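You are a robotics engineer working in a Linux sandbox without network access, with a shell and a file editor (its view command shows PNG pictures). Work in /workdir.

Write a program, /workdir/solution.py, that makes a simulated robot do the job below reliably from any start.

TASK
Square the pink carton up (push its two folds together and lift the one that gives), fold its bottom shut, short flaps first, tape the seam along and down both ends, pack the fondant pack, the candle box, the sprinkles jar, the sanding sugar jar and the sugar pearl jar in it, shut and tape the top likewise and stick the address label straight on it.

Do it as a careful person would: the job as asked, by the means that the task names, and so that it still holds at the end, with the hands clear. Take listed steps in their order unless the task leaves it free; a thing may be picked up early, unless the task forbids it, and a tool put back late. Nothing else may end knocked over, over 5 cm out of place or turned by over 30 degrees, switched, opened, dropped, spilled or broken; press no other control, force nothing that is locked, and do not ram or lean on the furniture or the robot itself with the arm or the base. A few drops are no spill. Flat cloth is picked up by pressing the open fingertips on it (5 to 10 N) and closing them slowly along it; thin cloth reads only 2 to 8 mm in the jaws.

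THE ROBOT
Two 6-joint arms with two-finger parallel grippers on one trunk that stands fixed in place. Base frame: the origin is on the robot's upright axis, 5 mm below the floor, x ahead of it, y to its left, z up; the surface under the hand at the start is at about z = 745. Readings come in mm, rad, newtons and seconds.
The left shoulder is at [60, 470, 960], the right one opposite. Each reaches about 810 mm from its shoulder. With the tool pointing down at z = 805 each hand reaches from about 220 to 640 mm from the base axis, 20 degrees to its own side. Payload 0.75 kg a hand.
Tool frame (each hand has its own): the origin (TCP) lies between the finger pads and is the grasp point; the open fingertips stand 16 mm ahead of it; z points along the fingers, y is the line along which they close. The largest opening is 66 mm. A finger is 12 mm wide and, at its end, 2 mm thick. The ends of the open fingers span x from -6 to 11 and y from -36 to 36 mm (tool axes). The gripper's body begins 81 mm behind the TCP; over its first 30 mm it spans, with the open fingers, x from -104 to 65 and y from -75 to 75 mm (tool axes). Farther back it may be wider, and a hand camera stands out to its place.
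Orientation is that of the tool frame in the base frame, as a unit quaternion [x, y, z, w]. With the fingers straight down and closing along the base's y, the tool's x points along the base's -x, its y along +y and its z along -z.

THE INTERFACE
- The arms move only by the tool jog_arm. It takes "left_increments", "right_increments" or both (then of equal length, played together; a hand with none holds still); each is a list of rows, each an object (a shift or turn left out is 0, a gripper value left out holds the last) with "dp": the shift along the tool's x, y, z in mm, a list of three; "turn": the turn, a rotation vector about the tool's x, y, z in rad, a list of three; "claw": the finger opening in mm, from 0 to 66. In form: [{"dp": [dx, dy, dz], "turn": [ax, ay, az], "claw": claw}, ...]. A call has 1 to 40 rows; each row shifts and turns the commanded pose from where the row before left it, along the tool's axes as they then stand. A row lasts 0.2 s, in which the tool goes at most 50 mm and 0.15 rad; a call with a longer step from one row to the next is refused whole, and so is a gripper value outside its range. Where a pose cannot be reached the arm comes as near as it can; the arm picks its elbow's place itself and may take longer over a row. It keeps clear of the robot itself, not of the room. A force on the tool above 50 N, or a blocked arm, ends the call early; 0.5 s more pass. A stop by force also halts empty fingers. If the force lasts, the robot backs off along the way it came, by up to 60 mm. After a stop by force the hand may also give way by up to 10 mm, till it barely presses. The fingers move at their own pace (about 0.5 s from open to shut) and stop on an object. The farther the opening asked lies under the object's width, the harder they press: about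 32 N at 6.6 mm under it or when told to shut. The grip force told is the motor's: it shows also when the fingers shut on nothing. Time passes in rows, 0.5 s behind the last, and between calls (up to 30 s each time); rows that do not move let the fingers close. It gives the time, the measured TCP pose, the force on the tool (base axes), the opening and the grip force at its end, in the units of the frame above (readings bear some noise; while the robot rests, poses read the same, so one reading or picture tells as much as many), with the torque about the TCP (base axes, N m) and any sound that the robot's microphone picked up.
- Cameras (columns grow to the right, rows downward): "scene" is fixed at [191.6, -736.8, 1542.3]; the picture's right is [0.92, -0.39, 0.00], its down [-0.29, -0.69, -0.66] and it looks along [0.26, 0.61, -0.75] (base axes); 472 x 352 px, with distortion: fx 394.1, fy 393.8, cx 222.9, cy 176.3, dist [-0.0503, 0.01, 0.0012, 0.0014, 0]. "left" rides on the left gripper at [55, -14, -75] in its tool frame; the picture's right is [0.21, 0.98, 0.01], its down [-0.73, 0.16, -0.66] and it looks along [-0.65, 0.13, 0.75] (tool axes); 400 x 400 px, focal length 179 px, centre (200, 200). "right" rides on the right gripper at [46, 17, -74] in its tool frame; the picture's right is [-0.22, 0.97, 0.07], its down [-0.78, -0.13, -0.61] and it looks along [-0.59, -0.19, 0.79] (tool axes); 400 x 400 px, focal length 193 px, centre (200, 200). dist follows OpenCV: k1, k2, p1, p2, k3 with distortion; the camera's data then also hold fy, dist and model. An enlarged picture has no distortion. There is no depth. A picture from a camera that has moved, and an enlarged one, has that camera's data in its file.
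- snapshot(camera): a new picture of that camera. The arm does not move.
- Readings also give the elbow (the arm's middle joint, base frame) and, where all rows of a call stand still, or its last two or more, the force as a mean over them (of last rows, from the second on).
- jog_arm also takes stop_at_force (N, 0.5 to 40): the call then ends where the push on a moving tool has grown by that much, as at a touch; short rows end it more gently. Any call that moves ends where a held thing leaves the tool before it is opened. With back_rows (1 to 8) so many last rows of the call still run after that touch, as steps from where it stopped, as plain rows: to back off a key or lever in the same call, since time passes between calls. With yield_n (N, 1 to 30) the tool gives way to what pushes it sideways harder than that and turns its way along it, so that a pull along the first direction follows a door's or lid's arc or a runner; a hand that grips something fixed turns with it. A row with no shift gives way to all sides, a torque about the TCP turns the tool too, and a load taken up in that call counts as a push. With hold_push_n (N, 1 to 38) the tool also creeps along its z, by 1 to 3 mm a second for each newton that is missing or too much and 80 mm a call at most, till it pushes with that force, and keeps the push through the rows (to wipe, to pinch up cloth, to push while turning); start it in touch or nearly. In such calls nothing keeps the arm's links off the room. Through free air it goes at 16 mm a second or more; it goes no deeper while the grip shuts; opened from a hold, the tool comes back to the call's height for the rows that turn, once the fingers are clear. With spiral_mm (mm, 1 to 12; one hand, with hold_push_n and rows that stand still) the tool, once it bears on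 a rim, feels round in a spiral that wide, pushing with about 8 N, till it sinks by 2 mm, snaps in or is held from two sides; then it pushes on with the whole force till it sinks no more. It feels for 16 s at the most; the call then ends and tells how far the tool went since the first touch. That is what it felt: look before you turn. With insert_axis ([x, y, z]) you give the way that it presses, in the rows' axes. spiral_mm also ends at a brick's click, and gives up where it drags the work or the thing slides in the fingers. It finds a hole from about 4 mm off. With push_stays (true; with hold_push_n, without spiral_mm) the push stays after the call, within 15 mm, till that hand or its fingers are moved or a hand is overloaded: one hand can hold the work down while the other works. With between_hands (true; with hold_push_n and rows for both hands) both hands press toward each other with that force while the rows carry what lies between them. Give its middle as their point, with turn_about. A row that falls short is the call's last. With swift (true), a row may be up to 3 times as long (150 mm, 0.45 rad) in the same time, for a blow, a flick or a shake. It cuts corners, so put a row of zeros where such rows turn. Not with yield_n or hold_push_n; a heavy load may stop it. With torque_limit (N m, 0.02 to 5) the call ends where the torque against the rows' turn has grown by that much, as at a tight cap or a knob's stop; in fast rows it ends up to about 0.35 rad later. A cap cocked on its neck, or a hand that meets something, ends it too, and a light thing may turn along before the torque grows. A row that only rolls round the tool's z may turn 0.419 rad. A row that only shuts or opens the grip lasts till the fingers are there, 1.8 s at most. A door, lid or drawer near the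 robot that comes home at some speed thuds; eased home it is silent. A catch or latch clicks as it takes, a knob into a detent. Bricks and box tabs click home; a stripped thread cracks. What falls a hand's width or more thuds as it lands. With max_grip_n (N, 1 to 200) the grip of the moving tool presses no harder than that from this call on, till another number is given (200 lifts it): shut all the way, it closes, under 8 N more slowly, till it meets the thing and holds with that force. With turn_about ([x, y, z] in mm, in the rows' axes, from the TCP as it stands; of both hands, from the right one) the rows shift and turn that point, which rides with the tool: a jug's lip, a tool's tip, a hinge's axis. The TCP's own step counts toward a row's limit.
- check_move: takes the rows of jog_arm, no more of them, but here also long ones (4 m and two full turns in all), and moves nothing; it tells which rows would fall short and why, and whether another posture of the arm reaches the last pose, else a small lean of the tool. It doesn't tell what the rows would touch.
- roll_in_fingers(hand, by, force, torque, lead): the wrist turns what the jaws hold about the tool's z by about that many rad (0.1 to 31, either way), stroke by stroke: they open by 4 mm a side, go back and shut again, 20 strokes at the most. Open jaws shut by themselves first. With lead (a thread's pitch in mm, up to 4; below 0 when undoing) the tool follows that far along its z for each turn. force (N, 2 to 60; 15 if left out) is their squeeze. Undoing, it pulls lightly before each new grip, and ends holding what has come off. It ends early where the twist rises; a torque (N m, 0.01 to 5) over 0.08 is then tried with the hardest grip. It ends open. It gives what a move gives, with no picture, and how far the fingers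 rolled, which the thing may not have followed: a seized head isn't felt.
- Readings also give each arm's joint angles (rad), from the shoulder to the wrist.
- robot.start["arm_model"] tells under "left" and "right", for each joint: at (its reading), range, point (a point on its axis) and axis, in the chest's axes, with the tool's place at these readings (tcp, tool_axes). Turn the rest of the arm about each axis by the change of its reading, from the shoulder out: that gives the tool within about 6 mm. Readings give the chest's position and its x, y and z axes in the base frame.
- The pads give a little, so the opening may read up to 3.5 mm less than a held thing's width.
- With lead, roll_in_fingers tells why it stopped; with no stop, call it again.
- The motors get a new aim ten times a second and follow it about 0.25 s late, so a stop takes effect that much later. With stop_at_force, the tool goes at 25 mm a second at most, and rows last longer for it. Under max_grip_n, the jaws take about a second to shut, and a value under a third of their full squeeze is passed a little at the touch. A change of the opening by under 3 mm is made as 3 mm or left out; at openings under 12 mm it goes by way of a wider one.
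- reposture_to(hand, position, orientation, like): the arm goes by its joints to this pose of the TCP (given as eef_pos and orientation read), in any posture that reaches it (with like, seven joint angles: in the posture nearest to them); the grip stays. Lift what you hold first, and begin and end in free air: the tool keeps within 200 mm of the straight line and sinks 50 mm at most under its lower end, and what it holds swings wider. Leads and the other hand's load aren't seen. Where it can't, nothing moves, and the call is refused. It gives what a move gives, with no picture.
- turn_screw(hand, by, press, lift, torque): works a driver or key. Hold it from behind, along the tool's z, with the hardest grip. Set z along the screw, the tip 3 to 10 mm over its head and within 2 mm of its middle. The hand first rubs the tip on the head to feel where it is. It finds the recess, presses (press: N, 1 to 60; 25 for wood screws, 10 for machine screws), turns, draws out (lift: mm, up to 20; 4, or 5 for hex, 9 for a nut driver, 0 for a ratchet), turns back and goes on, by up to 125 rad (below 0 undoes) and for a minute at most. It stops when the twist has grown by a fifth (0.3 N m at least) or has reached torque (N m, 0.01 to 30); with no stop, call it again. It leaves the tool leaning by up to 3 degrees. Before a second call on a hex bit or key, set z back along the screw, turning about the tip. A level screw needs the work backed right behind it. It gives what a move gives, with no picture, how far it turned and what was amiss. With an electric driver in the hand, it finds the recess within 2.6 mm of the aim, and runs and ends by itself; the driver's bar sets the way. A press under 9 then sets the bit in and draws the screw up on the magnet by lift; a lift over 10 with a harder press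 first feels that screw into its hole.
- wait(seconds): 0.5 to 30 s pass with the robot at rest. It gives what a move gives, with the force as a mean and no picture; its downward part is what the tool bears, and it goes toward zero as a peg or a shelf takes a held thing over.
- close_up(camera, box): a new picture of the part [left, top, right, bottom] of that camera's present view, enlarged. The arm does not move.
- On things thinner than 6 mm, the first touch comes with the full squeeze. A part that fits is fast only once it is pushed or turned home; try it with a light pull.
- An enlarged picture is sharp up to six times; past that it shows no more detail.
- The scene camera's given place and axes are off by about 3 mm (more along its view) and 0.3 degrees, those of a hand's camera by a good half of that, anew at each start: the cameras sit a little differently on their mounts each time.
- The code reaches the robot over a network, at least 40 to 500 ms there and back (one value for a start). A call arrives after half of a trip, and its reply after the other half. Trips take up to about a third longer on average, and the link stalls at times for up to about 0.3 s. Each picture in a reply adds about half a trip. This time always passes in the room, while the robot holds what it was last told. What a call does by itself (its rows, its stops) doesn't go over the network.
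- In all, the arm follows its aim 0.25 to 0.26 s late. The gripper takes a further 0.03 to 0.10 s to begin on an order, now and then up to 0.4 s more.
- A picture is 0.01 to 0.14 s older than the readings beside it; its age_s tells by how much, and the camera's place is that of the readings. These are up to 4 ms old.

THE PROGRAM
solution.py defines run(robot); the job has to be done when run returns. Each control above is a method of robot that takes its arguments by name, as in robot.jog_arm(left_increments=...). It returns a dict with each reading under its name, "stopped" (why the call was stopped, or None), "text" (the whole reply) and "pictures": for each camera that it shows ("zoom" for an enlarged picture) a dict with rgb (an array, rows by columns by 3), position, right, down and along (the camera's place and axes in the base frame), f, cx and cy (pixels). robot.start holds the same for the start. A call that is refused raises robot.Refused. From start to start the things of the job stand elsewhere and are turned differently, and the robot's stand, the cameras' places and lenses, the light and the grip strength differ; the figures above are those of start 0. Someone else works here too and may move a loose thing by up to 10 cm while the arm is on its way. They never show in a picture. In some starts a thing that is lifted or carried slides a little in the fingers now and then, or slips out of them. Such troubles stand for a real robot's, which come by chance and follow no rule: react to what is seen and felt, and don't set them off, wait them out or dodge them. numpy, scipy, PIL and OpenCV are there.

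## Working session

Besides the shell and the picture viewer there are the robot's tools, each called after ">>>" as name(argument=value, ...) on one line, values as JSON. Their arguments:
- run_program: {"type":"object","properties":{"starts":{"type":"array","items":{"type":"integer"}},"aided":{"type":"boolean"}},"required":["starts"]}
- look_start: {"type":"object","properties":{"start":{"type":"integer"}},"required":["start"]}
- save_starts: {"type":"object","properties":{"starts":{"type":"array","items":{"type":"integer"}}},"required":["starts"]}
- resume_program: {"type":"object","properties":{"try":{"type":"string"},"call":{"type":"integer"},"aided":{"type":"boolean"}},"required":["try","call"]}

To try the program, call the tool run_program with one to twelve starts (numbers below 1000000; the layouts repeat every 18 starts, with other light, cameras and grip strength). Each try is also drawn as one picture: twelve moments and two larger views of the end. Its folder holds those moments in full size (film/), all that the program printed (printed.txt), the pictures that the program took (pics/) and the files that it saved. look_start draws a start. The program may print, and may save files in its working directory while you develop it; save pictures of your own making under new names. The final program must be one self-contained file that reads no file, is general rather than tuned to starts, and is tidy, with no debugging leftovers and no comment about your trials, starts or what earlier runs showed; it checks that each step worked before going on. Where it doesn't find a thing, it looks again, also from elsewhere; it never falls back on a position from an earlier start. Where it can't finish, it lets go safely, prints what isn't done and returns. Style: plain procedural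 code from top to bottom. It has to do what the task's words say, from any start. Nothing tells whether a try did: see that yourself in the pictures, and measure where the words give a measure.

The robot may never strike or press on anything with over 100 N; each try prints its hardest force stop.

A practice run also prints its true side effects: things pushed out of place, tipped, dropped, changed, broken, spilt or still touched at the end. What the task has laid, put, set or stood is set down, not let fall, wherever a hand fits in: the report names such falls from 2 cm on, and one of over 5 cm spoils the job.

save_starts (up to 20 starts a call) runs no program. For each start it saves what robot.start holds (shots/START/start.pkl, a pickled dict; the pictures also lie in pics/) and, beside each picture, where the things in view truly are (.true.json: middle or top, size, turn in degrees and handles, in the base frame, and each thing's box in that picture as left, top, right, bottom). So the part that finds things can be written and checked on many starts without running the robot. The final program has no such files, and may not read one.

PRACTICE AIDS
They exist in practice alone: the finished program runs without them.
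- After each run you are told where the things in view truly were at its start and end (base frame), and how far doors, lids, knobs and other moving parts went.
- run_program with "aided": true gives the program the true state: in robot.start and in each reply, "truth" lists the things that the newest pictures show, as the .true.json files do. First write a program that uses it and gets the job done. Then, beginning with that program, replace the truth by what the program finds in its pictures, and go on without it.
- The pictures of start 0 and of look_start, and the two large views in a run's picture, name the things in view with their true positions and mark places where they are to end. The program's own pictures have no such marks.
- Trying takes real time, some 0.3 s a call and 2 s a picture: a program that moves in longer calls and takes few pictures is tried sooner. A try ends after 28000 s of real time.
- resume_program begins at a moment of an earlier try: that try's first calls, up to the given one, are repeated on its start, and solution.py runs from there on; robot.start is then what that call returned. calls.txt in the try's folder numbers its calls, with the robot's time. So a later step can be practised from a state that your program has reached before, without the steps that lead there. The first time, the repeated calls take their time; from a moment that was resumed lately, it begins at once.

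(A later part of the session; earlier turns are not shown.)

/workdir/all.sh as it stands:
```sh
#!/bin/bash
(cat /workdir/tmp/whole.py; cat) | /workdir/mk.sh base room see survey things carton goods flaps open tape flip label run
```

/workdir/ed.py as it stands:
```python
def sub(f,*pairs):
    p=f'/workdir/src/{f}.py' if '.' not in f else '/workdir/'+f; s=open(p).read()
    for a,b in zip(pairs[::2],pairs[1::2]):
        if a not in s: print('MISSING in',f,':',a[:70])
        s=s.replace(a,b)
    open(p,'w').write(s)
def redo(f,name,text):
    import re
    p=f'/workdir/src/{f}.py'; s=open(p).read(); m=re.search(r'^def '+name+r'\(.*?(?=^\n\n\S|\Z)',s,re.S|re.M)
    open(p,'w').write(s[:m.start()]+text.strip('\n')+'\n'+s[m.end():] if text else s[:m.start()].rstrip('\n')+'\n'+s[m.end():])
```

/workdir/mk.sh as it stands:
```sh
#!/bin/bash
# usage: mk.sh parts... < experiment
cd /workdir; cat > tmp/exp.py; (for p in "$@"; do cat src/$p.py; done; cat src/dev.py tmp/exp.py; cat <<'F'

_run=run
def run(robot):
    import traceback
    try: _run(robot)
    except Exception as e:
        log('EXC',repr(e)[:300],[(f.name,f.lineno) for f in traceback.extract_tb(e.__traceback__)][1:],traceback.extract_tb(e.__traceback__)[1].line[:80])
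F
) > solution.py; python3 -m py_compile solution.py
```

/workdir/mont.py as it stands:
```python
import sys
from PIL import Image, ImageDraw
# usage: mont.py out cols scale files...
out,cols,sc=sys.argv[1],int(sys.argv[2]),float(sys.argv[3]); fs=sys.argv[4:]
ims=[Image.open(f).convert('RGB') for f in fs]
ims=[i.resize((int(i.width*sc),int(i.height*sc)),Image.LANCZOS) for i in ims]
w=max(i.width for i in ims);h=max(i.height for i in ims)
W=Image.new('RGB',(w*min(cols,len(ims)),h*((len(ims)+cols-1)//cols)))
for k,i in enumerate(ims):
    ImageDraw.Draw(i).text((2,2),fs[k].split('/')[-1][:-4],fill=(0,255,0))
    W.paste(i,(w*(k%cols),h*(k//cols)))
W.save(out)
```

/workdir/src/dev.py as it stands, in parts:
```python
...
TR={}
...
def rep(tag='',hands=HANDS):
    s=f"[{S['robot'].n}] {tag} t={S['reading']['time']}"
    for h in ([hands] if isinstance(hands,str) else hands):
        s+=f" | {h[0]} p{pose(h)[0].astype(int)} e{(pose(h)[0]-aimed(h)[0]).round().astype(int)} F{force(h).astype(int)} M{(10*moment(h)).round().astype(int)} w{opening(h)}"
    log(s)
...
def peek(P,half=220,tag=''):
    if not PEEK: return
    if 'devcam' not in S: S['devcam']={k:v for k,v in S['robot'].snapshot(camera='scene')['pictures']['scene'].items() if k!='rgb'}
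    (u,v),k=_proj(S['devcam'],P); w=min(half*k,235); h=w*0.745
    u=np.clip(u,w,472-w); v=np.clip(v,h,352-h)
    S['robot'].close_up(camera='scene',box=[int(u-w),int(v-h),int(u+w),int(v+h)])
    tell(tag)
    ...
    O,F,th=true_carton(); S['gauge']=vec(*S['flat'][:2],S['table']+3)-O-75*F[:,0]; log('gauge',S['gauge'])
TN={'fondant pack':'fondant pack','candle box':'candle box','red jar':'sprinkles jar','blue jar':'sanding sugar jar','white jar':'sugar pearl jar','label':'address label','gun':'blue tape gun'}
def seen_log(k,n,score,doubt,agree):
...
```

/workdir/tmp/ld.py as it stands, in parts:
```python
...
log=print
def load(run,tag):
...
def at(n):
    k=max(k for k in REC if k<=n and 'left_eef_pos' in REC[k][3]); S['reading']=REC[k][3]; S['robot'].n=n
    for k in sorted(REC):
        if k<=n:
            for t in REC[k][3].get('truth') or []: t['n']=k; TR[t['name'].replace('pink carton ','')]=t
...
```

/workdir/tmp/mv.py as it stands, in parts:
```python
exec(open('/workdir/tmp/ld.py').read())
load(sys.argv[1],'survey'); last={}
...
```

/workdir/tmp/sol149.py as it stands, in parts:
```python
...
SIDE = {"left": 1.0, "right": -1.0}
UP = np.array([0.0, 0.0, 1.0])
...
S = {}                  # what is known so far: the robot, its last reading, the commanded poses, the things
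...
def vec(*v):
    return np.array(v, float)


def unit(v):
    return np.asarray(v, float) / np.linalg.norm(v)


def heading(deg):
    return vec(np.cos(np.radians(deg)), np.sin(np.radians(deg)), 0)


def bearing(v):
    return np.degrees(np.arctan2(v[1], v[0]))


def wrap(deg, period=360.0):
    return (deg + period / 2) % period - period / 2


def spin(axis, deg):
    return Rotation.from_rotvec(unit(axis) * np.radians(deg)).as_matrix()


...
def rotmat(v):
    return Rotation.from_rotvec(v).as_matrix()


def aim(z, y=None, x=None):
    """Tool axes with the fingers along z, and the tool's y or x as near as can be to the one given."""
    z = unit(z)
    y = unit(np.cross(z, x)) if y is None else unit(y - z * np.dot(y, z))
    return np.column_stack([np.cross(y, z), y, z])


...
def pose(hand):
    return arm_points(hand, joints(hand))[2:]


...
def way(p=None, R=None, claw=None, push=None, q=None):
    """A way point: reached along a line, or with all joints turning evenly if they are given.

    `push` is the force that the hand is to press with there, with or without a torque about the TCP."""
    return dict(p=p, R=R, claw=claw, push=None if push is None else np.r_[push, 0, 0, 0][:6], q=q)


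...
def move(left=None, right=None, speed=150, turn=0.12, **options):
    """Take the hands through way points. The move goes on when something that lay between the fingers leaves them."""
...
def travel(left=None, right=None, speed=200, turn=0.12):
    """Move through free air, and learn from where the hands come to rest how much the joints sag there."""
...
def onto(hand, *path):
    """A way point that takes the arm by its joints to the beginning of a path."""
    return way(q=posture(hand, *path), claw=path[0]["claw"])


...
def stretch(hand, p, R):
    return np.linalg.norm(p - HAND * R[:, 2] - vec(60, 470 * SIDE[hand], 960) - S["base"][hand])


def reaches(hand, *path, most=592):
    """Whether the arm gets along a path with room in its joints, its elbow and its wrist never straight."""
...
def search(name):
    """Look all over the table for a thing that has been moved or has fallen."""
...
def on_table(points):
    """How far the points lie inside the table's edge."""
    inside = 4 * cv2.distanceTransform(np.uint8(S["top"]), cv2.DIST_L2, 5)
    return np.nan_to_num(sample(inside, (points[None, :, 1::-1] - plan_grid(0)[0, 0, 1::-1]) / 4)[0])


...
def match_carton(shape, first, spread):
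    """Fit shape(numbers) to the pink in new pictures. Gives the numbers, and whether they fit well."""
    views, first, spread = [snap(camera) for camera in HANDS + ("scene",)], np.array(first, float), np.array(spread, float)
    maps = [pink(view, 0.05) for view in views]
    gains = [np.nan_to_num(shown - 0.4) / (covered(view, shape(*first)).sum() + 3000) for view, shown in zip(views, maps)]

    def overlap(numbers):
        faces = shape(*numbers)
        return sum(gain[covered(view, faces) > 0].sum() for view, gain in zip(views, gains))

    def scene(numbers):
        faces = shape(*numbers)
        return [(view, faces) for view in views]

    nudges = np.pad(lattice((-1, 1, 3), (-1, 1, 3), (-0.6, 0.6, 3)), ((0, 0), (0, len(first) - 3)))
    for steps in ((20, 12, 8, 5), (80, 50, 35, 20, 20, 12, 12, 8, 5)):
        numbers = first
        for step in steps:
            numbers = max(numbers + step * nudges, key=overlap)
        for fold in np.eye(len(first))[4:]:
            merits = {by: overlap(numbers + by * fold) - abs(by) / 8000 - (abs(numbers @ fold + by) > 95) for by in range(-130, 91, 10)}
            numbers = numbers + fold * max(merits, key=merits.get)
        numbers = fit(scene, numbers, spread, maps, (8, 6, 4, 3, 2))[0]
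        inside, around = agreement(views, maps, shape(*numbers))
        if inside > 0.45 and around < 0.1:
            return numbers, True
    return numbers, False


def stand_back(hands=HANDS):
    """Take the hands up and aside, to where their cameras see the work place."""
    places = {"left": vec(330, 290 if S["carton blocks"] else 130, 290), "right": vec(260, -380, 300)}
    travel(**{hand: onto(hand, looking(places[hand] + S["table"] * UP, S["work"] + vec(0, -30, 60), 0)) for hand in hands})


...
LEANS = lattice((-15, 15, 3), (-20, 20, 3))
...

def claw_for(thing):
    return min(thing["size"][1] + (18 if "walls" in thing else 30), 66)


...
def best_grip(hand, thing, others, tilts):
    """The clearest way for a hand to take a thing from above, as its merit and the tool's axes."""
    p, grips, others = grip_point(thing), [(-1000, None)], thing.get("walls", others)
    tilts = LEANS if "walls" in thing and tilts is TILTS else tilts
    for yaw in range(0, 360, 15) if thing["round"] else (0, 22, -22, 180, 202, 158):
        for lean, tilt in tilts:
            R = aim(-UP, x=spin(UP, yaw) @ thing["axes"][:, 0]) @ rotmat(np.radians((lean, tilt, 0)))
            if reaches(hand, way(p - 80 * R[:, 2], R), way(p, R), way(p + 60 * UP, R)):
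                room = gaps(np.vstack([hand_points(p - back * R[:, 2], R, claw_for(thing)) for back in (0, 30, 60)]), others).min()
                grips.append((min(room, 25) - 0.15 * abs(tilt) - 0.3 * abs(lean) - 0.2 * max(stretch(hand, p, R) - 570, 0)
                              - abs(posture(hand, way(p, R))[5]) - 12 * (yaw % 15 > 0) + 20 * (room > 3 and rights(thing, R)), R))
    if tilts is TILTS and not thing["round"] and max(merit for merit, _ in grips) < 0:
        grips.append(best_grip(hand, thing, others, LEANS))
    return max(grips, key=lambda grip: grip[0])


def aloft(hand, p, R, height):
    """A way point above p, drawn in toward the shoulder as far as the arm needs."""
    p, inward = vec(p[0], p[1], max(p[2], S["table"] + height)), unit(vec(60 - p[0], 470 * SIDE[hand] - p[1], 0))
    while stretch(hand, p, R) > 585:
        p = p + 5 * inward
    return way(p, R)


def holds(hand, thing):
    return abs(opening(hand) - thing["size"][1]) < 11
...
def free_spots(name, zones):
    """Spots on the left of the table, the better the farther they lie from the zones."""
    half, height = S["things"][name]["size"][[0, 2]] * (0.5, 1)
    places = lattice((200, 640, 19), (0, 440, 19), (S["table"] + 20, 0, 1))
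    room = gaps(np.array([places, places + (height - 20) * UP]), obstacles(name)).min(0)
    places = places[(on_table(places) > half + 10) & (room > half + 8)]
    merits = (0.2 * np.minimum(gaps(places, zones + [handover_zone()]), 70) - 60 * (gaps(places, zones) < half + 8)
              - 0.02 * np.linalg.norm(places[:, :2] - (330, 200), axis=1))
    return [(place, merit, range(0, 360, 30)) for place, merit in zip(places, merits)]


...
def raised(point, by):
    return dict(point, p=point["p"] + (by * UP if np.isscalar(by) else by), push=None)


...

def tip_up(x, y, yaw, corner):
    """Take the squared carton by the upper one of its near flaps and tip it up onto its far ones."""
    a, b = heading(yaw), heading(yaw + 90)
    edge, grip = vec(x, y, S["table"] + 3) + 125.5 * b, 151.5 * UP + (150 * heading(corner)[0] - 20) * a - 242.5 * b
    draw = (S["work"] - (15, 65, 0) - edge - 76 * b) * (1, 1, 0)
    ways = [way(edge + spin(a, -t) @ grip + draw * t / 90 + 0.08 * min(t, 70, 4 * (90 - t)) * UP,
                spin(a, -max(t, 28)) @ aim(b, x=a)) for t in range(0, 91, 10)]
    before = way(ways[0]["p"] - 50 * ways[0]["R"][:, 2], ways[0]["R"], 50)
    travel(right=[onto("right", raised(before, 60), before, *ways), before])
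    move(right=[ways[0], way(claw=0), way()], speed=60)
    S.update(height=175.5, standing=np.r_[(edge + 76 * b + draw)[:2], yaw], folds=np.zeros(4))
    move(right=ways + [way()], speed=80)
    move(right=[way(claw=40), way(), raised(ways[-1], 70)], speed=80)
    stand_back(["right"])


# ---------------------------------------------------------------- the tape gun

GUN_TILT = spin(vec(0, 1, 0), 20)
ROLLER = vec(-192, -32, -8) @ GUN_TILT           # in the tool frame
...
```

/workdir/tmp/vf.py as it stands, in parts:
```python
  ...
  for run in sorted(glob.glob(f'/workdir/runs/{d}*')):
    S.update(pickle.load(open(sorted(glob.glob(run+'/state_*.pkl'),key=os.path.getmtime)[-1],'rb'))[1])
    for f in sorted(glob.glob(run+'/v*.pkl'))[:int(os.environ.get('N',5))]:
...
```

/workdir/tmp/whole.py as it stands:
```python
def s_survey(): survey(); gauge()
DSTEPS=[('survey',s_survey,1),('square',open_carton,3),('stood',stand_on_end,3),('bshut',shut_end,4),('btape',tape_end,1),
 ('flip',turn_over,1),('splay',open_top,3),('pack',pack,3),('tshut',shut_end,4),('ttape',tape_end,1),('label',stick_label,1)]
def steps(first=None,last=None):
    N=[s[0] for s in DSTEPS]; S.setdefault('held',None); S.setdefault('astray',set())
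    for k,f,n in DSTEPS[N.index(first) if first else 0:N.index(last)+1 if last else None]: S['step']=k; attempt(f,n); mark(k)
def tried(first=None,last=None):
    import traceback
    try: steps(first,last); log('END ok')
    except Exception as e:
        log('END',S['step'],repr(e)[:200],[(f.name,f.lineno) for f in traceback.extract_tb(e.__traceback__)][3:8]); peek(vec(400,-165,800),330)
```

```bash
cd /workdir; R=runs/149_start103/pics; python3 mont.py tmp/a.png 4 0.85 $R/554_left.png $R/583_left.png $R/612_left.png $R/640_left.png $R/664_left.png $R/665_scene.png runs/150_start109/p0345.png runs/150_start109/p0346.png; cat tmp/ld.py; grep -n "shift\|seen label" runs/150_start109/log.txt | head
```

```text
import os,sys,glob; os.chdir('/tmp')
exec(open('/workdir/solution.py').read())
log=print
def load(run,tag):
    global D,REC
    D=min(glob.glob(f'/workdir/runs/{run}*'),key=len); n,st,tr=pickle.load(open(f'{D}/state_{tag}.pkl','rb')); S.update(st); TR.clear(); TR.update(tr)
    S['robot']=type('R',(),{'n':n}); REC={}
    with open(D+'/rec.pkl','rb') as f:
        while True:
            try: r=pickle.load(f)
            except EOFError: break
            REC[r[0]]=r
def at(n):
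    k=max(k for k in REC if k<=n and 'left_eef_pos' in REC[k][3]); S['reading']=REC[k][3]; S['robot'].n=n
    for k in sorted(REC):
        if k<=n:
            for t in REC[k][3].get('truth') or []: t['n']=k; TR[t['name'].replace('pink carton ','')]=t
def view(n):
    at(n); (c,p),=REC[n][3]['pics'].items()
    return as_view(c,dict(p,rgb=cv2.imread(f'{D}/p{n:04d}.png')[:,:,::-1].copy()))
10:shift red jar left 37 [273.3 195.6 799.1]
14:shift white jar left 37 [395.6 268.9 798.8]
152:shift red jar left 35 [346.7 342.2 799.1]
156:shift white jar left 36 [248.9 342.2 798.8]
235:RETRY pack Stopped('a hand was stopped in row 4 (left hand): the force on the tool passed its limit at 59 N (the readings are from after the stop); the commanded pose is now the measured one') pack_one hand_over shift pick move
250:RETRY pack Stopped('a hand was stopped in row 4 (left hand): the force on the tool passed its limit at 57 N (the readings are from after the stop); the commanded pose is now the measured one') pack_one hand_over shift pick move
259:RETRY pack Stopped('a hand was stopped in row 4 (left hand): the force on the tool passed its limit at 62 N (the readings are from after the stop); the commanded pose is now the measured one') pack_one hand_over shift pick move
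262:END pack Stopped('a hand was stopped in row 4 (left hand): the force on the tool passed its limit at 62 N (the readings are from after the stop); the commanded pose is now the measured one') [('pack', 1324), ('pack_one', 1307), ('hand_over', 1241), ('shift', 1167), ('pick', 1116)]
```

View /workdir/tmp/a.png

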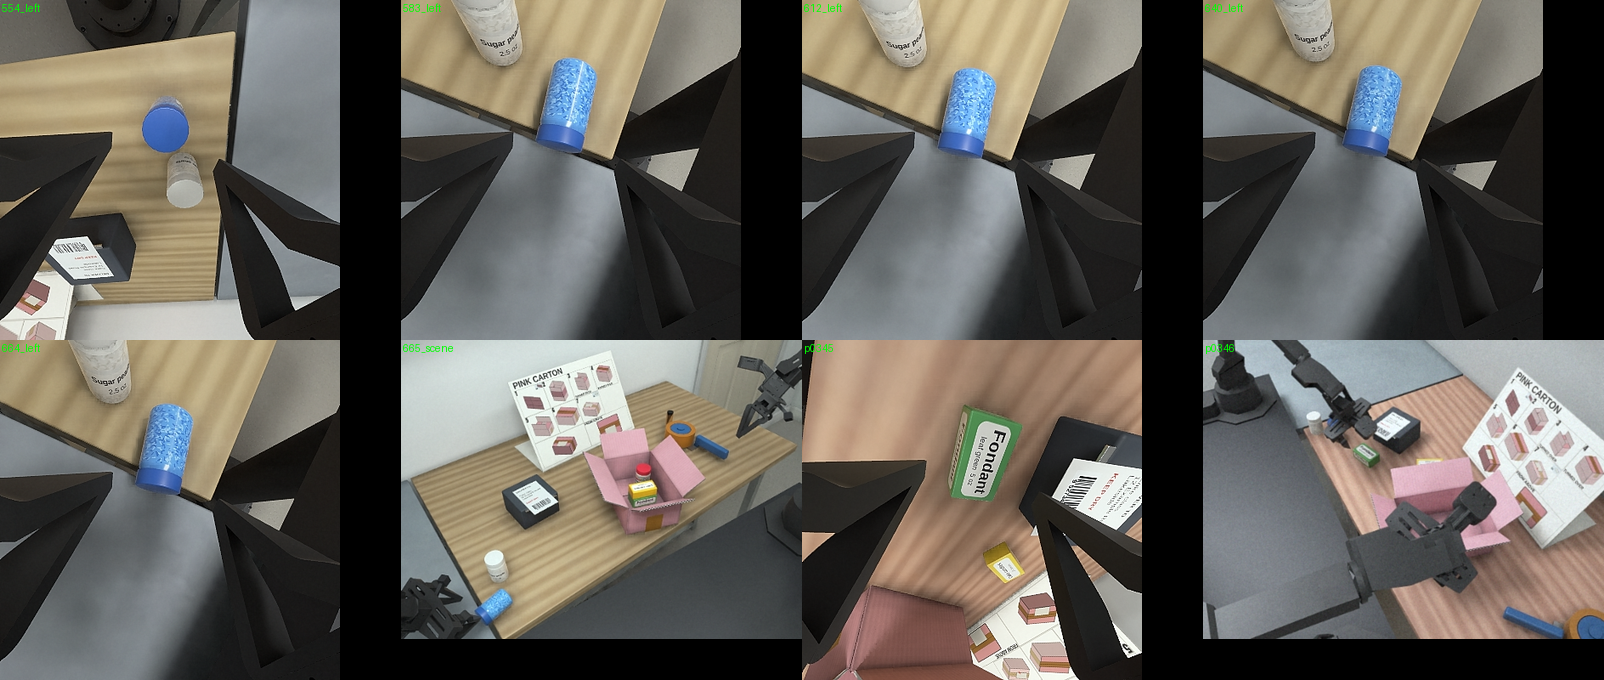

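```bash
cd /workdir; cat > tmp/q.py <<'EOF'
exec(open('/workdir/tmp/ld.py').read())
import re
for run in sorted(glob.glob('/workdir/runs/1[345][0-9]_start*')):
    r=os.path.basename(run)
    if not os.path.exists(run+'/log.txt'): continue
    L=open(run+'/log.txt').read().split('\n')
    g=[(i,l) for i,l in enumerate(L) if re.search(r'\] grip (fondant|candle)',l)]
    st=sorted(glob.glob(run+'/state_*.pkl'))
    if not g or not st: continue
    load(r,os.path.basename(st[0])[6:-4])
    for i,l in g:
        n=int(l[1:l.index(']')]); at(n-2); h='left' if '| l ' in l else 'right'; name='fondant pack' if 'fond' in l else 'candle box'
        if name not in TR: continue
        yaw=TR[name]['yaw']; at(n); R=pose(h)[1]
        skew=wrap(bearing(R[:,1])+90-yaw,180); lean=np.degrees(np.arcsin(R[2,1]))
        if abs(skew)>7 or abs(lean)>7: print(r,n,name,'skew %.0f lean %.0f tilt %.0f'%(skew,lean,np.degrees(np.arcsin(R[2,0]))),l.split('|')[1][15:],'||',L[i+1][:60])
EOF
python3 -W ignore tmp/q.py | cut -c1-220; grep -n "grip fondant" runs/148_start73/log.txt; sed -n 538,600p runs/149_start103/calls.txt | tr '\n' ';'
```

```text
135_start34 384 candle box skew -18 lean -0 tilt -45 4] e[ 0 -3  0] F[-11  14   3] M[-1 -1  0] w38.2 || shift candle box left 77 [378.6   9.6 766.1]
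136_start34 499 candle box skew -19 lean -0 tilt -45 5] e[ 0 -3  0] F[-8 11  4] M[-1  1  0] w38.2 || shift candle box left 54 [312.9  -3.8 766.1]
136_start34 545 candle box skew -16 lean 15 tilt 0  802] e[-1 -1 -3] F[0 0 1] M[-1  0  0] w0.8 || [552] carton [ 415. -218.  -16.   91.  -52.  -57.  -46.  -51
136_start34 572 candle box skew -21 lean 15 tilt 0  802] e[-2 -1 -4] F[0 0 2] M[-1  0 -1] w0.0 || [579] carton [ 415. -218.  -16.   92.  -51.  -54.  -46.  -52
136_start34 599 candle box skew -15 lean 15 tilt 0  803] e[-1  0 -3] F[3 2 1] M[-1  0  1] w0.0 || [606] carton [ 415. -218.  -16.   92.  -51.  -56.  -46.  -52
136_start34 626 candle box skew -11 lean 15 tilt 0  802] e[-2  0 -4] F[1 1 2] M[-1  0  0] w0.0 || [633] carton [ 414. -218.  -16.   92.  -51.  -56.  -46.  -52
136_start34 654 candle box skew -57 lean 15 tilt 0  807] e[-1  1 -2] F[2 2 2] M[-1  1  0] w0.0 || [661] carton [ 414. -218.  -16.   92.  -52.  -57.  -46.  -52
136_start34 681 candle box skew -16 lean 15 tilt 0  801] e[-2 -1 -4] F[ 0 -1  2] M[-1  0  0] w0.0 || [688] carton [ 414. -218.  -16.   92.  -51.  -54.  -46.  -52
136_start34 708 candle box skew -13 lean 15 tilt -0  803] e[-1  0 -3] F[3 2 2] M[-1  1  1] w0.0 || [715] carton [ 414. -218.  -16.   92.  -51.  -56.  -45.  -52
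136_start34 735 candle box skew -16 lean 15 tilt 0  803] e[-2  0 -3] F[-1 -1  1] M[1 0 0] w0.0 || [742] carton [ 414. -218.  -16.   92.  -52.  -56.  -46.  -52
136_start34 769 candle box skew -15 lean 15 tilt 0  802] e[-2  0 -3] F[1 0 1] M[0 1 1] w0.0 || [776] carton [ 414. -218.  -16.   92.  -51.  -54.  -46.  -52
136_start34 796 candle box skew -15 lean 15 tilt 0  803] e[-3  1 -3] F[ 0 -1  2] M[1 0 0] w0.0 || [803] carton [ 412. -218.  -16.   91.  -51.  -57.  -46.  -51
136_start34 823 candle box skew -15 lean 15 tilt 0  802] e[-2 -1 -3] F[1 0 1] M[0 0 1] w0.0 || [830] carton [ 413. -218.  -15.   91.  -51.  -57.  -46.  -52
136_start34 850 candle box skew 7 lean 15 tilt -0  805] e[-1  0 -4] F[5 2 1] M[-1  1  1] w0.0 || [857] carton [ 413. -218.  -16.   91.  -51.  -57.  -46.  -51
136_start34 877 candle box skew -15 lean 15 tilt 1  801] e[-3 -1 -4] F[-2 -1  2] M[ 0 -1  0] w0.0 || [884] carton [ 412. -218.  -15.   91.  -51.  -57.  -46.  -52
136_start34 904 candle box skew -14 lean 15 tilt 0  801] e[-1 -1 -4] F[4 2 0] M[-1  0  1] w0.0 || [911] carton [ 412. -218.  -15.   92.  -51.  -54.  -46.  -51
136_start34 932 candle box skew -14 lean 15 tilt 0  801] e[-2 -1 -4] F[-1 -2  1] M[ 0 -1  0] w0.0 || [939] carton [ 412. -218.  -15.   91.  -51.  -57.  -46.  -51
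136_start34 960 candle box skew -16 lean 15 tilt 0  802] e[-1  0 -3] F[1 0 2] M[0 1 1] w0.0 || [967] carton [ 412. -218.  -15.   91.  -51.  -57.  -46.  -52
136_start34 987 candle box skew -24 lean 0 tilt 0  791] e[ 1 -2 -2] F[3 2 1] M[0 1 0] w0.0 || [994] carton [ 404. -208.  -17.   91.  -51.  -55.  -46.  -51
136_start34 1021 candle box skew -12 lean 0 tilt 0  795] e[-1 -1 -3] F[-1 -1  1] M[-1  0  0] w0.0 || [1028] carton [ 410. -220.  -15.   92.  -51.  -55.  -46.  -5
138_start34 418 candle box skew -19 lean -0 tilt -45 5] e[ 2 -2  0] F[-2  3  3] M[-2 -1  0] w31.2 || shift candle box left 62 [293.6   1.4 766.1]
138_start34 1070 candle box skew -11 lean -2 tilt -3  798] e[14  5 25] F[-2 -4 37] M[-3  1 -1] w0.0 || [1077] carton [ 434. -217.  -15.   92.  -52.  -55.  -46.  -4
144_start70 373 candle box skew -22 lean 0 tilt -45 5] e[-2 -2 -1] F[-9 11  4] M[ 0  0 -1] w41.0 || shift candle box left 63 [293.6   1.4 767.1]
150_start100 430 candle box skew -1 lean 15 tilt -0 6] e[-8 -3  0] F[-11   9  17] M[ 4  7 -3] w64.1 || [437] restate left [  3  10 -40   0   4   3] [  2  -8 -17   
150_start100 459 candle box skew -0 lean 15 tilt -0 7] e[ 2 -5  2] F[-3  4  2] M[1 0 1] w43.8 || shift candle box left 86 [317.5  24.1 766.7]
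150_start103 327 fondant pack skew 22 lean -0 tilt -20 5] e[ 0  0 -2] F[ 0 -2  2] M[ 0 -1 -1] w49.8 || shift fondant pack left 84 [332.6  39.7 768.1]
150_start109 350 fondant pack skew 1 lean 15 tilt -1 7] e[ 4 -5  0] F[-3  4  2] M[-1  0 -2] w50.2 ||   [351] stopped in row 3 (left hand): the held thing left th
150_start109 380 fondant pack skew 1 lean 15 tilt -1 8] e[ 1 -5  2] F[-2  4  2] M[1 2 0] w49.9 ||   [381] stopped in row 3 (left hand): the held thing left th
150_start109 409 fondant pack skew -0 lean 15 tilt -1 8] e[ 4 -6  2] F[-1  0  2] M[1 2 1] w49.9 ||   [410] stopped in row 3 (left hand): the held thing left th
150_start109 440 fondant pack skew 1 lean 15 tilt -1 9] e[  0 -10   2] F[-4  3  4] M[ 0 -1  0] w49.7 ||   [441] stopped in row 3 (left hand): the held thing left th
150_start109 469 fondant pack skew 0 lean 16 tilt -1 5] e[-1 -9  9] F[-4 -2 14] M[ 7 -5  3] w46.3 || [481] restate left [ -1  27 -56   1  26  -4] [ -1 -11 -10   
150_start109 498 fondant pack skew 0 lean 15 tilt -2 6] e[ -1 -15  10] F[-8  0 18] M[ 6 -3  3] w41.1 || [512] seen fondant pack [373. 162. -73.] err [ 1.  -0.5  0.1
150_start109 526 fondant pack skew 1 lean 15 tilt -0 8] e[ 4 -6  2] F[-2  2  0] M[ 0  0 -2] w49.9 ||   [527] stopped in row 3 (left hand): the held thing left th
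511:[867] grip fondant pack t=1204.9 | l p[386 126 780] e[10 -4 13] F[-5  2 22] M[ 4 -3  1] w46.1
518:[895] grip fondant pack t=1243.8 | l p[384 131 781] e[ 3 -7 14] F[-3  0 19] M[ 5 -3  1] w45.6
525:[923] grip fondant pack t=1282.9 | l p[385 131 781] e[ 2 -8 14] F[-3  1 21] M[ 5 -2  1] w43.9
532:[951] grip fondant pack t=1322.0 | l p[386 134 781] e[ 2 -7 14] F[-7  4 20] M[ 4 -4  2] w43.4
539:[979] grip fondant pack t=1360.6 | l p[389 132 781] e[ 3 -9 14] F[-2  0 21] M[ 6 -2  1] w41.8
555:[1026] grip fondant pack t=1415.4 | l p[386 141 766] e[-3 -4 -1] F[ 0 -1  2] M[1 0 0] w46.2
562:[1044] grip fondant pack t=1441.0 | r p[311  53 769] e[3 4 2] F[ 7 13  2] M[-2  1  1] w46.2
538 1011.6 s jog_arm;539 1012.6 s reposture_to;540 1014.3 s jog_arm;541 1014.6 s snapshot;542 1015.0 s snapshot;543 1015.5 s snapshot;544 1016.8 s jog_arm;545 1018.6 s jog_arm;546 1025.2 s jog_arm;547 1025.5 s snapshot;548 1025.8 s snapshot;549 1027.4 s jog_arm;550 1029.0 s jog_arm;551 1031.7 s jog_arm;552 1033.1 s jog_arm;553 1035.2 s jog_arm;554 1037.4 s jog_arm;555 1040.2 s jog_arm;556 1041.2 s jog_arm;557 1046.4 s jog_arm;558 1049.8 s jog_arm;559 1050.1 s snapshot;560 1052.0 s jog_arm;561 1052.2 s snapshot;562 1054.3 s jog_arm;563 1054.5 s snapshot;564 1056.4 s jog_arm;565 1056.6 s snapshot;566 1060.5 s jog_arm;567 1060.9 s snapshot;568 1062.3 s jog_arm;569 1063.8 s jog_arm;570 1064.1 s snapshot;571 1064.5 s snapshot;572 1064.9 s snapshot;573 1066.2 s jog_arm;574 1067.8 s jog_arm;575 1074.4 s jog_arm;576 1074.8 s snapshot;577 1075.2 s snapshot;578 1076.8 s jog_arm;579 1078.3 s jog_arm;580 1081.3 s jog_arm;581 1083.9 s jog_arm;582 1084.8 s jog_arm;583 1089.4 s jog_arm;584 1090.4 s jog_arm;585 1095.6 s jog_arm;586 1098.9 s jog_arm;587 1099.2 s snapshot;588 1101.2 s jog_arm;589 1101.5 s snapshot;590 1103.6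 s jog_arm;591 1103.9 s snapshot;592 1105.6 s jog_arm;593 1105.9 s snapshot;594 1109.9 s jog_arm;595 1110.2 s snapshot;596 1111.6 s jog_arm;597 1113.4 s jog_arm;598 1113.7 s snapshot;599 1114.1 s snapshot;600 1114.5 s snapshot;
```

```bash
cd /workdir; sed -n '/MARK splay/,/MARK candle/p' runs/150_start100/log.txt | grep -v "TRUE\|] carton" | cut -c1-130 | head -40; R=runs/150_start100; python3 mont.py tmp/a.png 4 0.85 $R/p0425.png $R/p0426.png $R/p0454.png $R/p0455.png
```

```text
MARK splay call 323 t 664.9 05:58:23
[339] seen fondant pack [318. 196.  50.] err [-4.7 -2.6  0.7] sc 0.71 [0.3 0.4] box 0.79 0.00
[340] seen fondant pack [322. 202.  51.] err [0.1 2.6 1.6] sc 0.71 [0.2 0.2] box 0.99 0.02
[343] grip fondant pack t=702.0 | l p[321 201 771] e[-1  0 -2] F[0 0 2] M[0 1 0] w47.0
shift fondant pack left 81 [259.6  39.7 774.2]
[347] put t=715.2 | l p[261  39 774] e[1 0 0] F[-3  5  2] M[0 1 0] w47.0
[357] seen fondant pack [259.  43.  80.] err [-1.9 -0.4  0.5] sc 0.80 [0.1 0.2] box 0.94 0.00
[358] seen fondant pack [259.  43.  79.] err [-1.9 -0.5  0.4] sc 0.79 [0.1 0.1] box 0.95 0.00
[361] grip fondant pack t=737.0 | r p[263  47 773] e[4 5 0] F[ -5 -11   1] M[1 1 1] w47.0
[364] restate right [ -4 -15 -51  -1  18   5] [ -5 -15 -14   1  -1   3]
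[366] put t=746.2 | r p[ 346 -231  780] e[-1  2  0] F[1 0 1] M[0 1 0] w47.0
MARK fondant call 372 t 753.2 05:59:33
[379] restate right [-15  -4  -5  11  10 -22] [-4 -4 -5  5  6 -7]
[382] seen candle box [570. 271. -88.] err [-1.8  1.   0.8] sc 0.61 [0.1 0.2] box 0.94 0.00
[383] seen candle box [569. 271. -89.] err [-2.   1.3  0.4] sc 0.73 [0.1 0.1] box 0.99 0.00
[386] grip candle box t=773.5 | l p[566 273 760] e[-3  3 -6] F[0 0 3] M[ 2  2 -1] w40.3
shift candle box left 86 [317.5  24.1 766.7]
[390] put t=785.1 | l p[318  24 765] e[ 1  0 -1] F[-6  9  2] M[1 1 1] w40.3
[400] seen candle box [319.  27.  81.] err [-1.5  0.3  0.5] sc 0.80 [0.1 0.1] box 0.91 0.00
[401] seen candle box [318.  27.  81.] err [-2.  -0.3  1.2] sc 0.80 [0.1 0.1] box 0.98 0.00
[404] grip candle box t=812.4 | r p[316  24 760] e[-2 -2 -5] F[ -6 -11   2] M[1 0 0] w0.0
[417] seen candle box [342. 119.  80.] err [-0.3  1.  -0. ] sc 0.91 [0.1 0.1] box 0.90 0.00
[417] seen candle box [336. 118.  83.] err [-6.8  0.1  3.2] sc 0.76 [0.2 0.3] box 0.84 0.20
[426] seen candle box [341. 119.  80.] err [-1.2  0.7 -0.4] sc 0.81 [0.2 0.2] box 0.88 0.00
[427] seen candle box [341. 119.  79.] err [-1.2  1.1 -0.5] sc 0.82 [0.1 0.1] box 0.97 0.00
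[430] grip candle box t=859.1 | l p[333 116 766] e[-8 -3  0] F[-11   9  17] M[ 4  7 -3] w64.1
[437] restate left [  3  10 -40   0   4   3] [  2  -8 -17   1   1   1]
[442] restate left [  5  10 -58  -2  21  -1] [  5 -12 -10   2  -1   2]
[445] seen candle box [342. 119.  80.] err [-0.3  0.8 -0.2] sc 0.91 [0.1 0.2] box 0.90 0.00
[445] seen candle box [336. 118.  83.] err [-6.7 -0.   3.5] sc 0.75 [0.2 0.3] box 0.84 0.20
[455] seen candle box [341. 119.  79.] err [-1.2  0.8 -0.7] sc 0.81 [0.2 0.2] box 0.88 0.00
[456] seen candle box [341. 119.  79.] err [-1.2  1.2 -0.8] sc 0.82 [0.1 0.1] box 0.97 0.00
[459] grip candle box t=904.2 | l p[343 114 767] e[ 2 -5  2] F[-3  4  2] M[1 0 1] w43.8
shift candle box left 86 [317.5  24.1 766.7]
[463] put t=917.0 | l p[319  21 767] e[ 2 -3  1] F[-8 11  3] M[1 0 1] w43.8
[473] seen candle box [316.  18.  80.] err [-1.4  1.  -0.1] sc 0.78 [0.1 0.1] box 0.93 0.00
[474] seen candle box [316.  18.  80.] err [-1.7  1.2  0.5] sc 0.78 [0.1 0.1] box 0.98 0.00
[477] grip candle box t=942.4 | r p[315  16 760] e[ 0 -2 -5] F[ 0 -1  3] M[ 1  0 -1] w40.3
[480] restate right [ -5 -17 -48  -3  12   3] [ -4 -17 -14  -4  -2   3]
[482] put t=951.4 | r p[ 345 -233  802] e[-1  0 -2] F[2 0 2] M[-2  0  2] w40.3
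```

View /workdir/tmp/a.png

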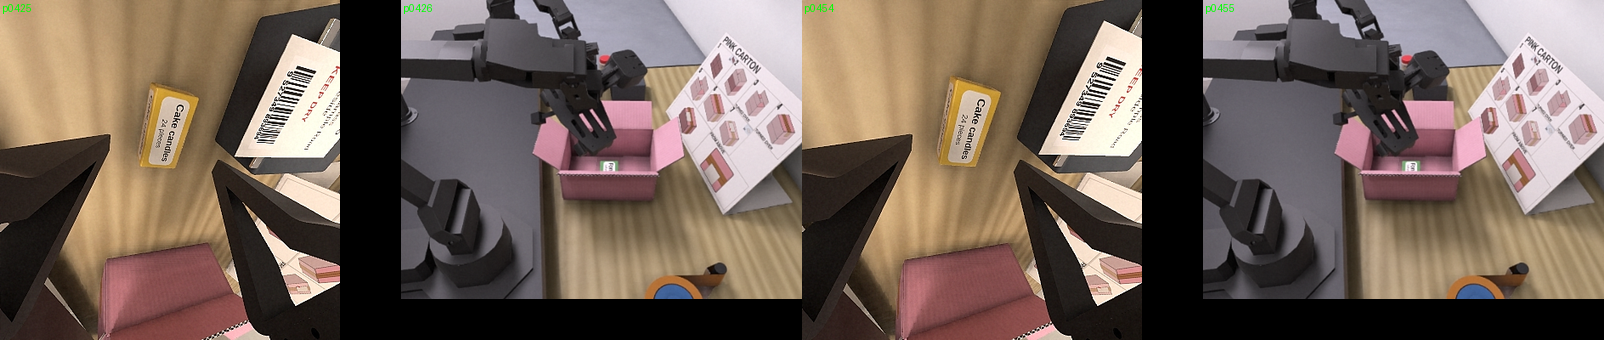

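```bash
cd /workdir; cat > tmp/e.py <<'EOF'
from ed import *
redo('goods','claw_for','''
def claw_for(thing, R):
    """The opening for a grip: narrower where the hand has to lean for lack of room."""
    return min(thing["size"][1] + (18 if "walls" in thing else 14 if abs(R[2, 1]) > 0.1 else 30), 66)
''')
sub('goods','claw_for(thing))','claw_for(thing, R))','grips.append(best_grip(hand, thing, others, LEANS))','grips.append(best_grip(hand, thing, others, LEANS * (0.55, 1)))',
'''              - 0.02 * np.linalg.norm(places[:, :2] - (330, 200), axis=1))''','''              + 0.12 * np.minimum(on_table(places), 100) - 0.02 * np.linalg.norm(places[:, :2] - (330, 200), axis=1))''')
redo('goods','aloft','''
def aloft(hand, p, R, height):
    """A way point above p, drawn in toward the shoulder and turned to point down as far as the arm needs."""
    p, inward = vec(p[0], p[1], max(p[2], S["table"] + height)), unit(vec(60 - p[0], 470 * SIDE[hand] - p[1], 0))
    while stretch(hand, p, R) > 585:
        p = p + 5 * inward
    turns = [rotmat(t * np.cross(R[:, 2], -UP)) @ R for t in np.linspace(0, 1, 11)]
    return way(p, next((turn for turn in turns if reaches(hand, way(p, turn))), R))
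''')
sub('carton','''    for steps in ((20, 12, 8, 5), (80''','''    fits = []
    for steps in ((20, 12, 8, 5), (80''','''        if inside > 0.45 and around < 0.1:
            return numbers, True
    return numbers, False
''','''        fits.append((numbers, inside > 0.45 and around < 0.1, inside - around))
        if fits[0][1] and np.linalg.norm((numbers - first)[:2]) < 30:
            break
    return max(fits, key=lambda one: one[1:])[:2]
''')
redo('open','tip_up','''
def tip_up(x, y, yaw, corner):
    """Take the squared carton by the upper one of its near flaps and tip it up onto its far ones.

    Its foot is drawn to the work place while it hangs: once it bears the hand, it would not slide that way."""
    a, b = heading(yaw), heading(yaw + 90)
    edge, grip = vec(x, y, S["table"] + 3) + 125.5 * b, 151.5 * UP + (150 * heading(corner)[0] - 20) * a - 242.5 * b
    draw = (S["work"] - (5, 65, 0) - edge - 76 * b) * (1, 1, 0)
    ways = [way(edge + spin(a, -t) @ grip + draw * min(t / 52, 1) + np.interp(t, (10, 55, 65, 90), (0, 1, 1, 0)) * (10 * UP - 25 * b),
                spin(a, -max(t, 28)) @ aim(b, x=a)) for t in range(0, 91, 10)]
    before = way(ways[0]["p"] - 50 * ways[0]["R"][:, 2], ways[0]["R"], 50)
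    travel(right=[onto("right", raised(before, 60), before, *ways), before])
    move(right=[ways[0], way(claw=0), way()], speed=60)
    S.update(height=175.5, standing=np.r_[(edge + 76 * b + draw)[:2], yaw], folds=np.zeros(4))
    move(right=ways + [way()], speed=80)
    rep('tipped', 'right'); peek(S["work"] + 90 * UP, 260); log('meant', S["standing"])
    move(right=[way(claw=40), way(), raised(ways[-1], 70)], speed=80)
    stand_back(["right"])
''')
EOF
PYTHONPATH=. python3 tmp/e.py; grep -h "MARK square" runs/150_start*/log.txt; for s in 77 80 85 86; do grep -h "MARK square" runs/148_start$s/log.txt; done; echo "def run(robot): dev_from(robot,'1[45][08]_start','square'); tried('stood','stood'); set_carton()" | ./all.sh
```

```text
MARK square call 146 t 274.1 05:52:28
MARK square call 104 t 193.3 05:51:25
MARK square call 115 t 190.7 05:51:21
MARK square call 152 t 258.9 05:52:12
MARK square call 138 t 257.7 04:16:14
MARK square call 146 t 239.6 04:15:00
MARK square call 113 t 238.3 04:15:51
MARK square call 93 t 157.8 04:14:57
```

>>> resume_program(try="150_start111", call=152, aided=true)

```text
start 111: the program ran to its end; ended at 316 s after 31 calls; force stops 0; side effects: none; picture: runs/151_start111/film.png
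truly, at the start (base frame, mm): pink carton middle [387.0, -174.0, 737.0], turned -60.0 degrees; fondant pack middle [299.0, 43.0, 752.0], turned 70.0 degrees; pink carton inside top [348.0, -196.0, 814.0], turned -60.0 degrees; candle box middle [336.0, 198.0, 748.0], turned -94.0 degrees; sprinkles jar middle [394.0, 181.0, 772.0], turned 176.0 degrees; sanding sugar jar middle [403.0, 18.0, 772.0], turned 20.0 degrees; sugar pearl jar middle [532.0, -29.0, 772.0], turned 3.0 degrees; address label middle [538.0, 110.0, 811.0], turned -71.0 degrees; pink carton left bottom flap middle [296.0, -186.0, 744.0], turned to 0.0 degrees (shut 90.0, open 0.0); pink carton left wall middle [369.0, -143.0, 744.0], turned to 2.0 degrees (shut 90.0, open 0.0); label feeder middle [562.0, 119.0, 773.0], turned -71.0 degrees; pink carton front bottom flap middle [310.0, -218.0, 737.0], turned to 0.0 degrees (shut 90.0, open 0.0); pink carton left top flap middle [443.0, -101.0, 744.0], turned to 0.0 degrees (shut 90.0, open 0.0); pink carton front top flap middle [464.0, -129.0, 737.0], turned to 0.0 degrees (shut 90.0, open 0.0); pink carton back bottom flap middle [385.0, -348.0, 747.0], turned to 0.0 degrees (shut 90.0, open 0.0); pink carton back wall middle [462.0, -304.0, 747.0], turned to 178.0 degrees (shut 90.0, open 0.0)
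truly, at the end (base frame, mm): pink carton middle [379.0, -236.0, 862.0], turned -14.0 degrees; fondant pack middle [422.0, 269.0, 752.0], turned -150.0 degrees; pink carton inside top [398.0, -161.0, 907.0], turned -14.0 degrees; candle box middle [336.0, 198.0, 748.0], turned -94.0 degrees; sprinkles jar middle [394.0, 181.0, 772.0], turned 176.0 degrees; sanding sugar jar middle [252.0, 195.0, 772.0], turned 51.0 degrees; sugar pearl jar middle [532.0, -29.0, 772.0], turned 3.0 degrees; address label middle [538.0, 110.0, 811.0], turned -71.0 degrees; pink carton front bottom flap middle [379.0, -237.0, 951.0], turned to -1.3 degrees (shut 90.0, open 0.0); pink carton left bottom flap middle [306.0, -140.0, 947.0], turned to 0.0 degrees (shut 90.0, open 0.0); pink carton back bottom flap middle [450.0, -99.0, 951.0], turned to -1.1 degrees (shut 90.0, open 0.0); pink carton right bottom flap middle [523.0, -196.0, 947.0], turned to 0.0 degrees (shut 90.0, open 0.0); pink carton left wall middle [306.0, -140.0, 862.0], turned to 76.3 degrees (shut 90.0, open 0.0); pink carton back wall middle [450.0, -100.0, 862.0], turned to 103.7 degrees (shut 90.0, open 0.0); pink carton right wall middle [523.0, -195.0, 862.0], turned to 76.3 degrees (shut 90.0, open 0.0); label feeder middle [562.0, 119.0, 773.0], turned -71.0 degrees
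truly, parts that move: pink carton left bottom flap turns from 90 (shut) to 0 (open) degrees: 0 at the start, 0 to 0 on the way, 0 at the end; pink carton left wall turns from 90 (shut) to 0 (open) degrees: 2 at the start, 2 to 135 on the way, 76.3 at the end; pink carton front bottom flap turns from 90 (shut) to 0 (open) degrees: 0 at the start, -1.3 to 0.8 on the way, -1.3 at the end; pink carton left top flap turns from 90 (shut) to 0 (open) degrees: 0 at the start, 0 to 0 on the way, 0 at the end; pink carton front top flap turns from 90 (shut) to 0 (open) degrees: 0 at the start, 0 to 1.6 on the way, 1.5 at the end; pink carton back bottom flap turns from 90 (shut) to 0 (open) degrees: 0 at the start, -1.1 to 3.6 on the way, -1.1 at the end; pink carton back wall turns from 90 (shut) to 0 (open) degrees: 178 at the start, 45 to 178 on the way, 103.7 at the end; pink carton right bottom flap turns from 90 (shut) to 0 (open) degrees: -0 at the start, -0.1 to -0 on the way, 0 at the end
```

>>> resume_program(try="150_start100", call=146, aided=true)

```text
start 100: the program ran to its end; ended at 336 s after 31 calls; force stops 0; side effects: none; picture: runs/152_start100/film.png
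truly, at the start (base frame, mm): pink carton middle [330.0, -201.0, 743.0], turned -78.0 degrees; fondant pack middle [323.0, 197.0, 757.0], turned 49.0 degrees; pink carton inside top [287.0, -211.0, 819.0], turned -78.0 degrees; candle box middle [306.0, 61.0, 753.0], turned -154.0 degrees; sprinkles jar middle [407.0, -33.0, 778.0], turned 4.0 degrees; sanding sugar jar middle [307.0, -49.0, 778.0], turned -102.0 degrees; sugar pearl jar middle [388.0, 42.0, 778.0], turned 39.0 degrees; address label middle [443.0, 152.0, 816.0], turned -95.0 degrees; label feeder middle [469.0, 150.0, 778.0], turned -95.0 degrees; pink carton left top flap middle [406.0, -149.0, 749.0], turned to 0.0 degrees (shut 90.0, open 0.0); pink carton left wall middle [323.0, -167.0, 749.0], turned to 2.0 degrees (shut 90.0, open 0.0); pink carton left bottom flap middle [240.0, -185.0, 749.0], turned to 0.0 degrees (shut 90.0, open 0.0); pink carton front top flap middle [417.0, -182.0, 743.0], turned to 0.0 degrees (shut 90.0, open 0.0); pink carton front bottom flap middle [243.0, -220.0, 743.0], turned to 0.0 degrees (shut 90.0, open 0.0); pink carton back wall middle [362.0, -348.0, 752.0], turned to 178.0 degrees (shut 90.0, open 0.0); pink carton back bottom flap middle [275.0, -367.0, 752.0], turned to 0.0 degrees (shut 90.0, open 0.0)
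truly, at the end (base frame, mm): pink carton middle [371.0, -241.0, 867.0], turned -15.0 degrees; fondant pack middle [323.0, 197.0, 757.0], turned 49.0 degrees; pink carton inside top [391.0, -167.0, 912.0], turned -15.0 degrees; candle box middle [572.0, 268.0, 753.0], turned 91.0 degrees; sprinkles jar middle [420.0, 289.0, 778.0], turned 63.0 degrees; sanding sugar jar middle [276.0, 267.0, 778.0], turned -71.0 degrees; sugar pearl jar middle [353.0, 289.0, 778.0], turned 115.0 degrees; address label middle [443.0, 152.0, 816.0], turned -95.0 degrees; pink carton front bottom flap middle [370.0, -241.0, 956.0], turned to -1.4 degrees (shut 90.0, open 0.0); pink carton left bottom flap middle [291.0, -139.0, 952.0], turned to 0.0 degrees (shut 90.0, open 0.0); pink carton back bottom flap middle [427.0, -97.0, 956.0], turned to -1.0 degrees (shut 90.0, open 0.0); pink carton right bottom flap middle [506.0, -199.0, 952.0], turned to -0.0 degrees (shut 90.0, open 0.0); pink carton left wall middle [291.0, -139.0, 867.0], turned to 83.8 degrees (shut 90.0, open 0.0); label feeder middle [469.0, 150.0, 778.0], turned -95.0 degrees; pink carton back wall middle [427.0, -98.0, 867.0], turned to 96.2 degrees (shut 90.0, open 0.0); pink carton right wall middle [507.0, -199.0, 867.0], turned to 83.8 degrees (shut 90.0, open 0.0)
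truly, parts that move: pink carton left top flap turns from 90 (shut) to 0 (open) degrees: 0 at the start, -0.4 to 0 on the way, -0.4 at the end; pink carton left wall turns from 90 (shut) to 0 (open) degrees: 2 at the start, 2 to 135 on the way, 83.8 at the end; pink carton left bottom flap turns from 90 (shut) to 0 (open) degrees: 0 at the start, 0 to 0 on the way, 0 at the end; pink carton front top flap turns from 90 (shut) to 0 (open) degrees: 0 at the start, 0 to 1.5 on the way, 1.4 at the end; pink carton front bottom flap turns from 90 (shut) to 0 (open) degrees: 0 at the start, -1.4 to 0.1 on the way, -1.4 at the end; pink carton back wall turns from 90 (shut) to 0 (open) degrees: 178 at the start, 45 to 178 on the way, 96.2 at the end; pink carton back bottom flap turns from 90 (shut) to 0 (open) degrees: 0 at the start, -1 to 0 on the way, -1 at the end; pink carton right bottom flap turns from 90 (shut) to 0 (open) degrees: -0 at the start, -0 to -0 on the way, -0 at the end
```

>>> resume_program(try="148_start80", call=146, aided=true)

```text
start 80: the program ran to its end; ended at 281 s after 23 calls; force stops 0; side effects: none; picture: runs/153_start80/film.png
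truly, at the start (base frame, mm): fondant pack middle [339.0, -40.0, 760.0], turned -94.0 degrees; pink carton inside top [484.0, -271.0, 821.0], turned -98.0 degrees; candle box middle [327.0, 94.0, 755.0], turned 73.0 degrees; sprinkles jar middle [426.0, 39.0, 780.0], turned 176.0 degrees; sanding sugar jar middle [406.0, -61.0, 780.0], turned -87.0 degrees; sugar pearl jar middle [475.0, 134.0, 780.0], turned 33.0 degrees; address label middle [574.0, -16.0, 818.0], turned -116.0 degrees; label feeder middle [597.0, -27.0, 780.0], turned -116.0 degrees; pink carton left bottom flap middle [449.0, -231.0, 751.0], turned to 0.0 degrees (shut 90.0, open 0.0); pink carton front bottom flap middle [440.0, -265.0, 745.0], turned to 0.0 degrees (shut 90.0, open 0.0); pink carton left wall middle [533.0, -242.0, 751.0], turned to 2.0 degrees (shut 90.0, open 0.0); pink carton back bottom flap middle [419.0, -413.0, 754.0], turned to 0.0 degrees (shut 90.0, open 0.0); pink carton right bottom flap middle [418.0, -449.0, 747.0], turned to -0.0 degrees (shut 90.0, open 0.0)
truly, at the end (base frame, mm): pink carton middle [402.0, -236.0, 869.0], turned -15.0 degrees; fondant pack middle [537.0, 196.0, 760.0], turned -90.0 degrees; pink carton inside top [422.0, -162.0, 914.0], turned -15.0 degrees; candle box middle [344.0, 102.0, 755.0], turned -30.0 degrees; sprinkles jar middle [401.0, 195.0, 780.0], turned -137.0 degrees; sanding sugar jar middle [318.0, 201.0, 780.0], turned -101.0 degrees; sugar pearl jar middle [475.0, 134.0, 780.0], turned 33.0 degrees; address label middle [574.0, -16.0, 818.0], turned -116.0 degrees; pink carton front bottom flap middle [402.0, -236.0, 958.0], turned to -0.4 degrees (shut 90.0, open 0.0); pink carton left bottom flap middle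 [317.0, -133.0, 954.0], turned to 0.0 degrees (shut 90.0, open 0.0); pink carton back bottom flap middle [449.0, -88.0, 958.0], turned to -1.3 degrees (shut 90.0, open 0.0); pink carton right bottom flap middle [533.0, -192.0, 954.0], turned to -0.0 degrees (shut 90.0, open 0.0); pink carton left wall middle [317.0, -133.0, 869.0], turned to 87.3 degrees (shut 90.0, open 0.0); pink carton back wall middle [449.0, -89.0, 869.0], turned to 92.7 degrees (shut 90.0, open 0.0); pink carton right wall middle [533.0, -192.0, 869.0], turned to 87.3 degrees (shut 90.0, open 0.0); pink carton back top flap middle [448.0, -90.0, 781.0], turned to 1.3 degrees (shut 90.0, open 0.0)
truly, parts that move: pink carton left bottom flap turns from 90 (shut) to 0 (open) degrees: 0 at the start, 0 to 0 on the way, 0 at the end; pink carton front bottom flap turns from 90 (shut) to 0 (open) degrees: 0 at the start, -0.4 to 1 on the way, -0.4 at the end; pink carton left wall turns from 90 (shut) to 0 (open) degrees: 2 at the start, 2 to 135 on the way, 87.3 at the end; pink carton back bottom flap turns from 90 (shut) to 0 (open) degrees: 0 at the start, -1.9 to 2.5 on the way, -1.3 at the end; pink carton right bottom flap turns from 90 (shut) to 0 (open) degrees: -0 at the start, -0 to -0 on the way, -0 at the end; pink carton back wall turns from 90 (shut) to 0 (open) degrees: 178 at the start, 45 to 178 on the way, 92.7 at the end; pink carton right wall turns from 90 (shut) to 0 (open) degrees: 2 at the start, 2 to 135 on the way, 87.3 at the end; pink carton left top flap turns from 90 (shut) to 0 (open) degrees: 0 at the start, 0 to 0 on the way, 0 at the end
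```

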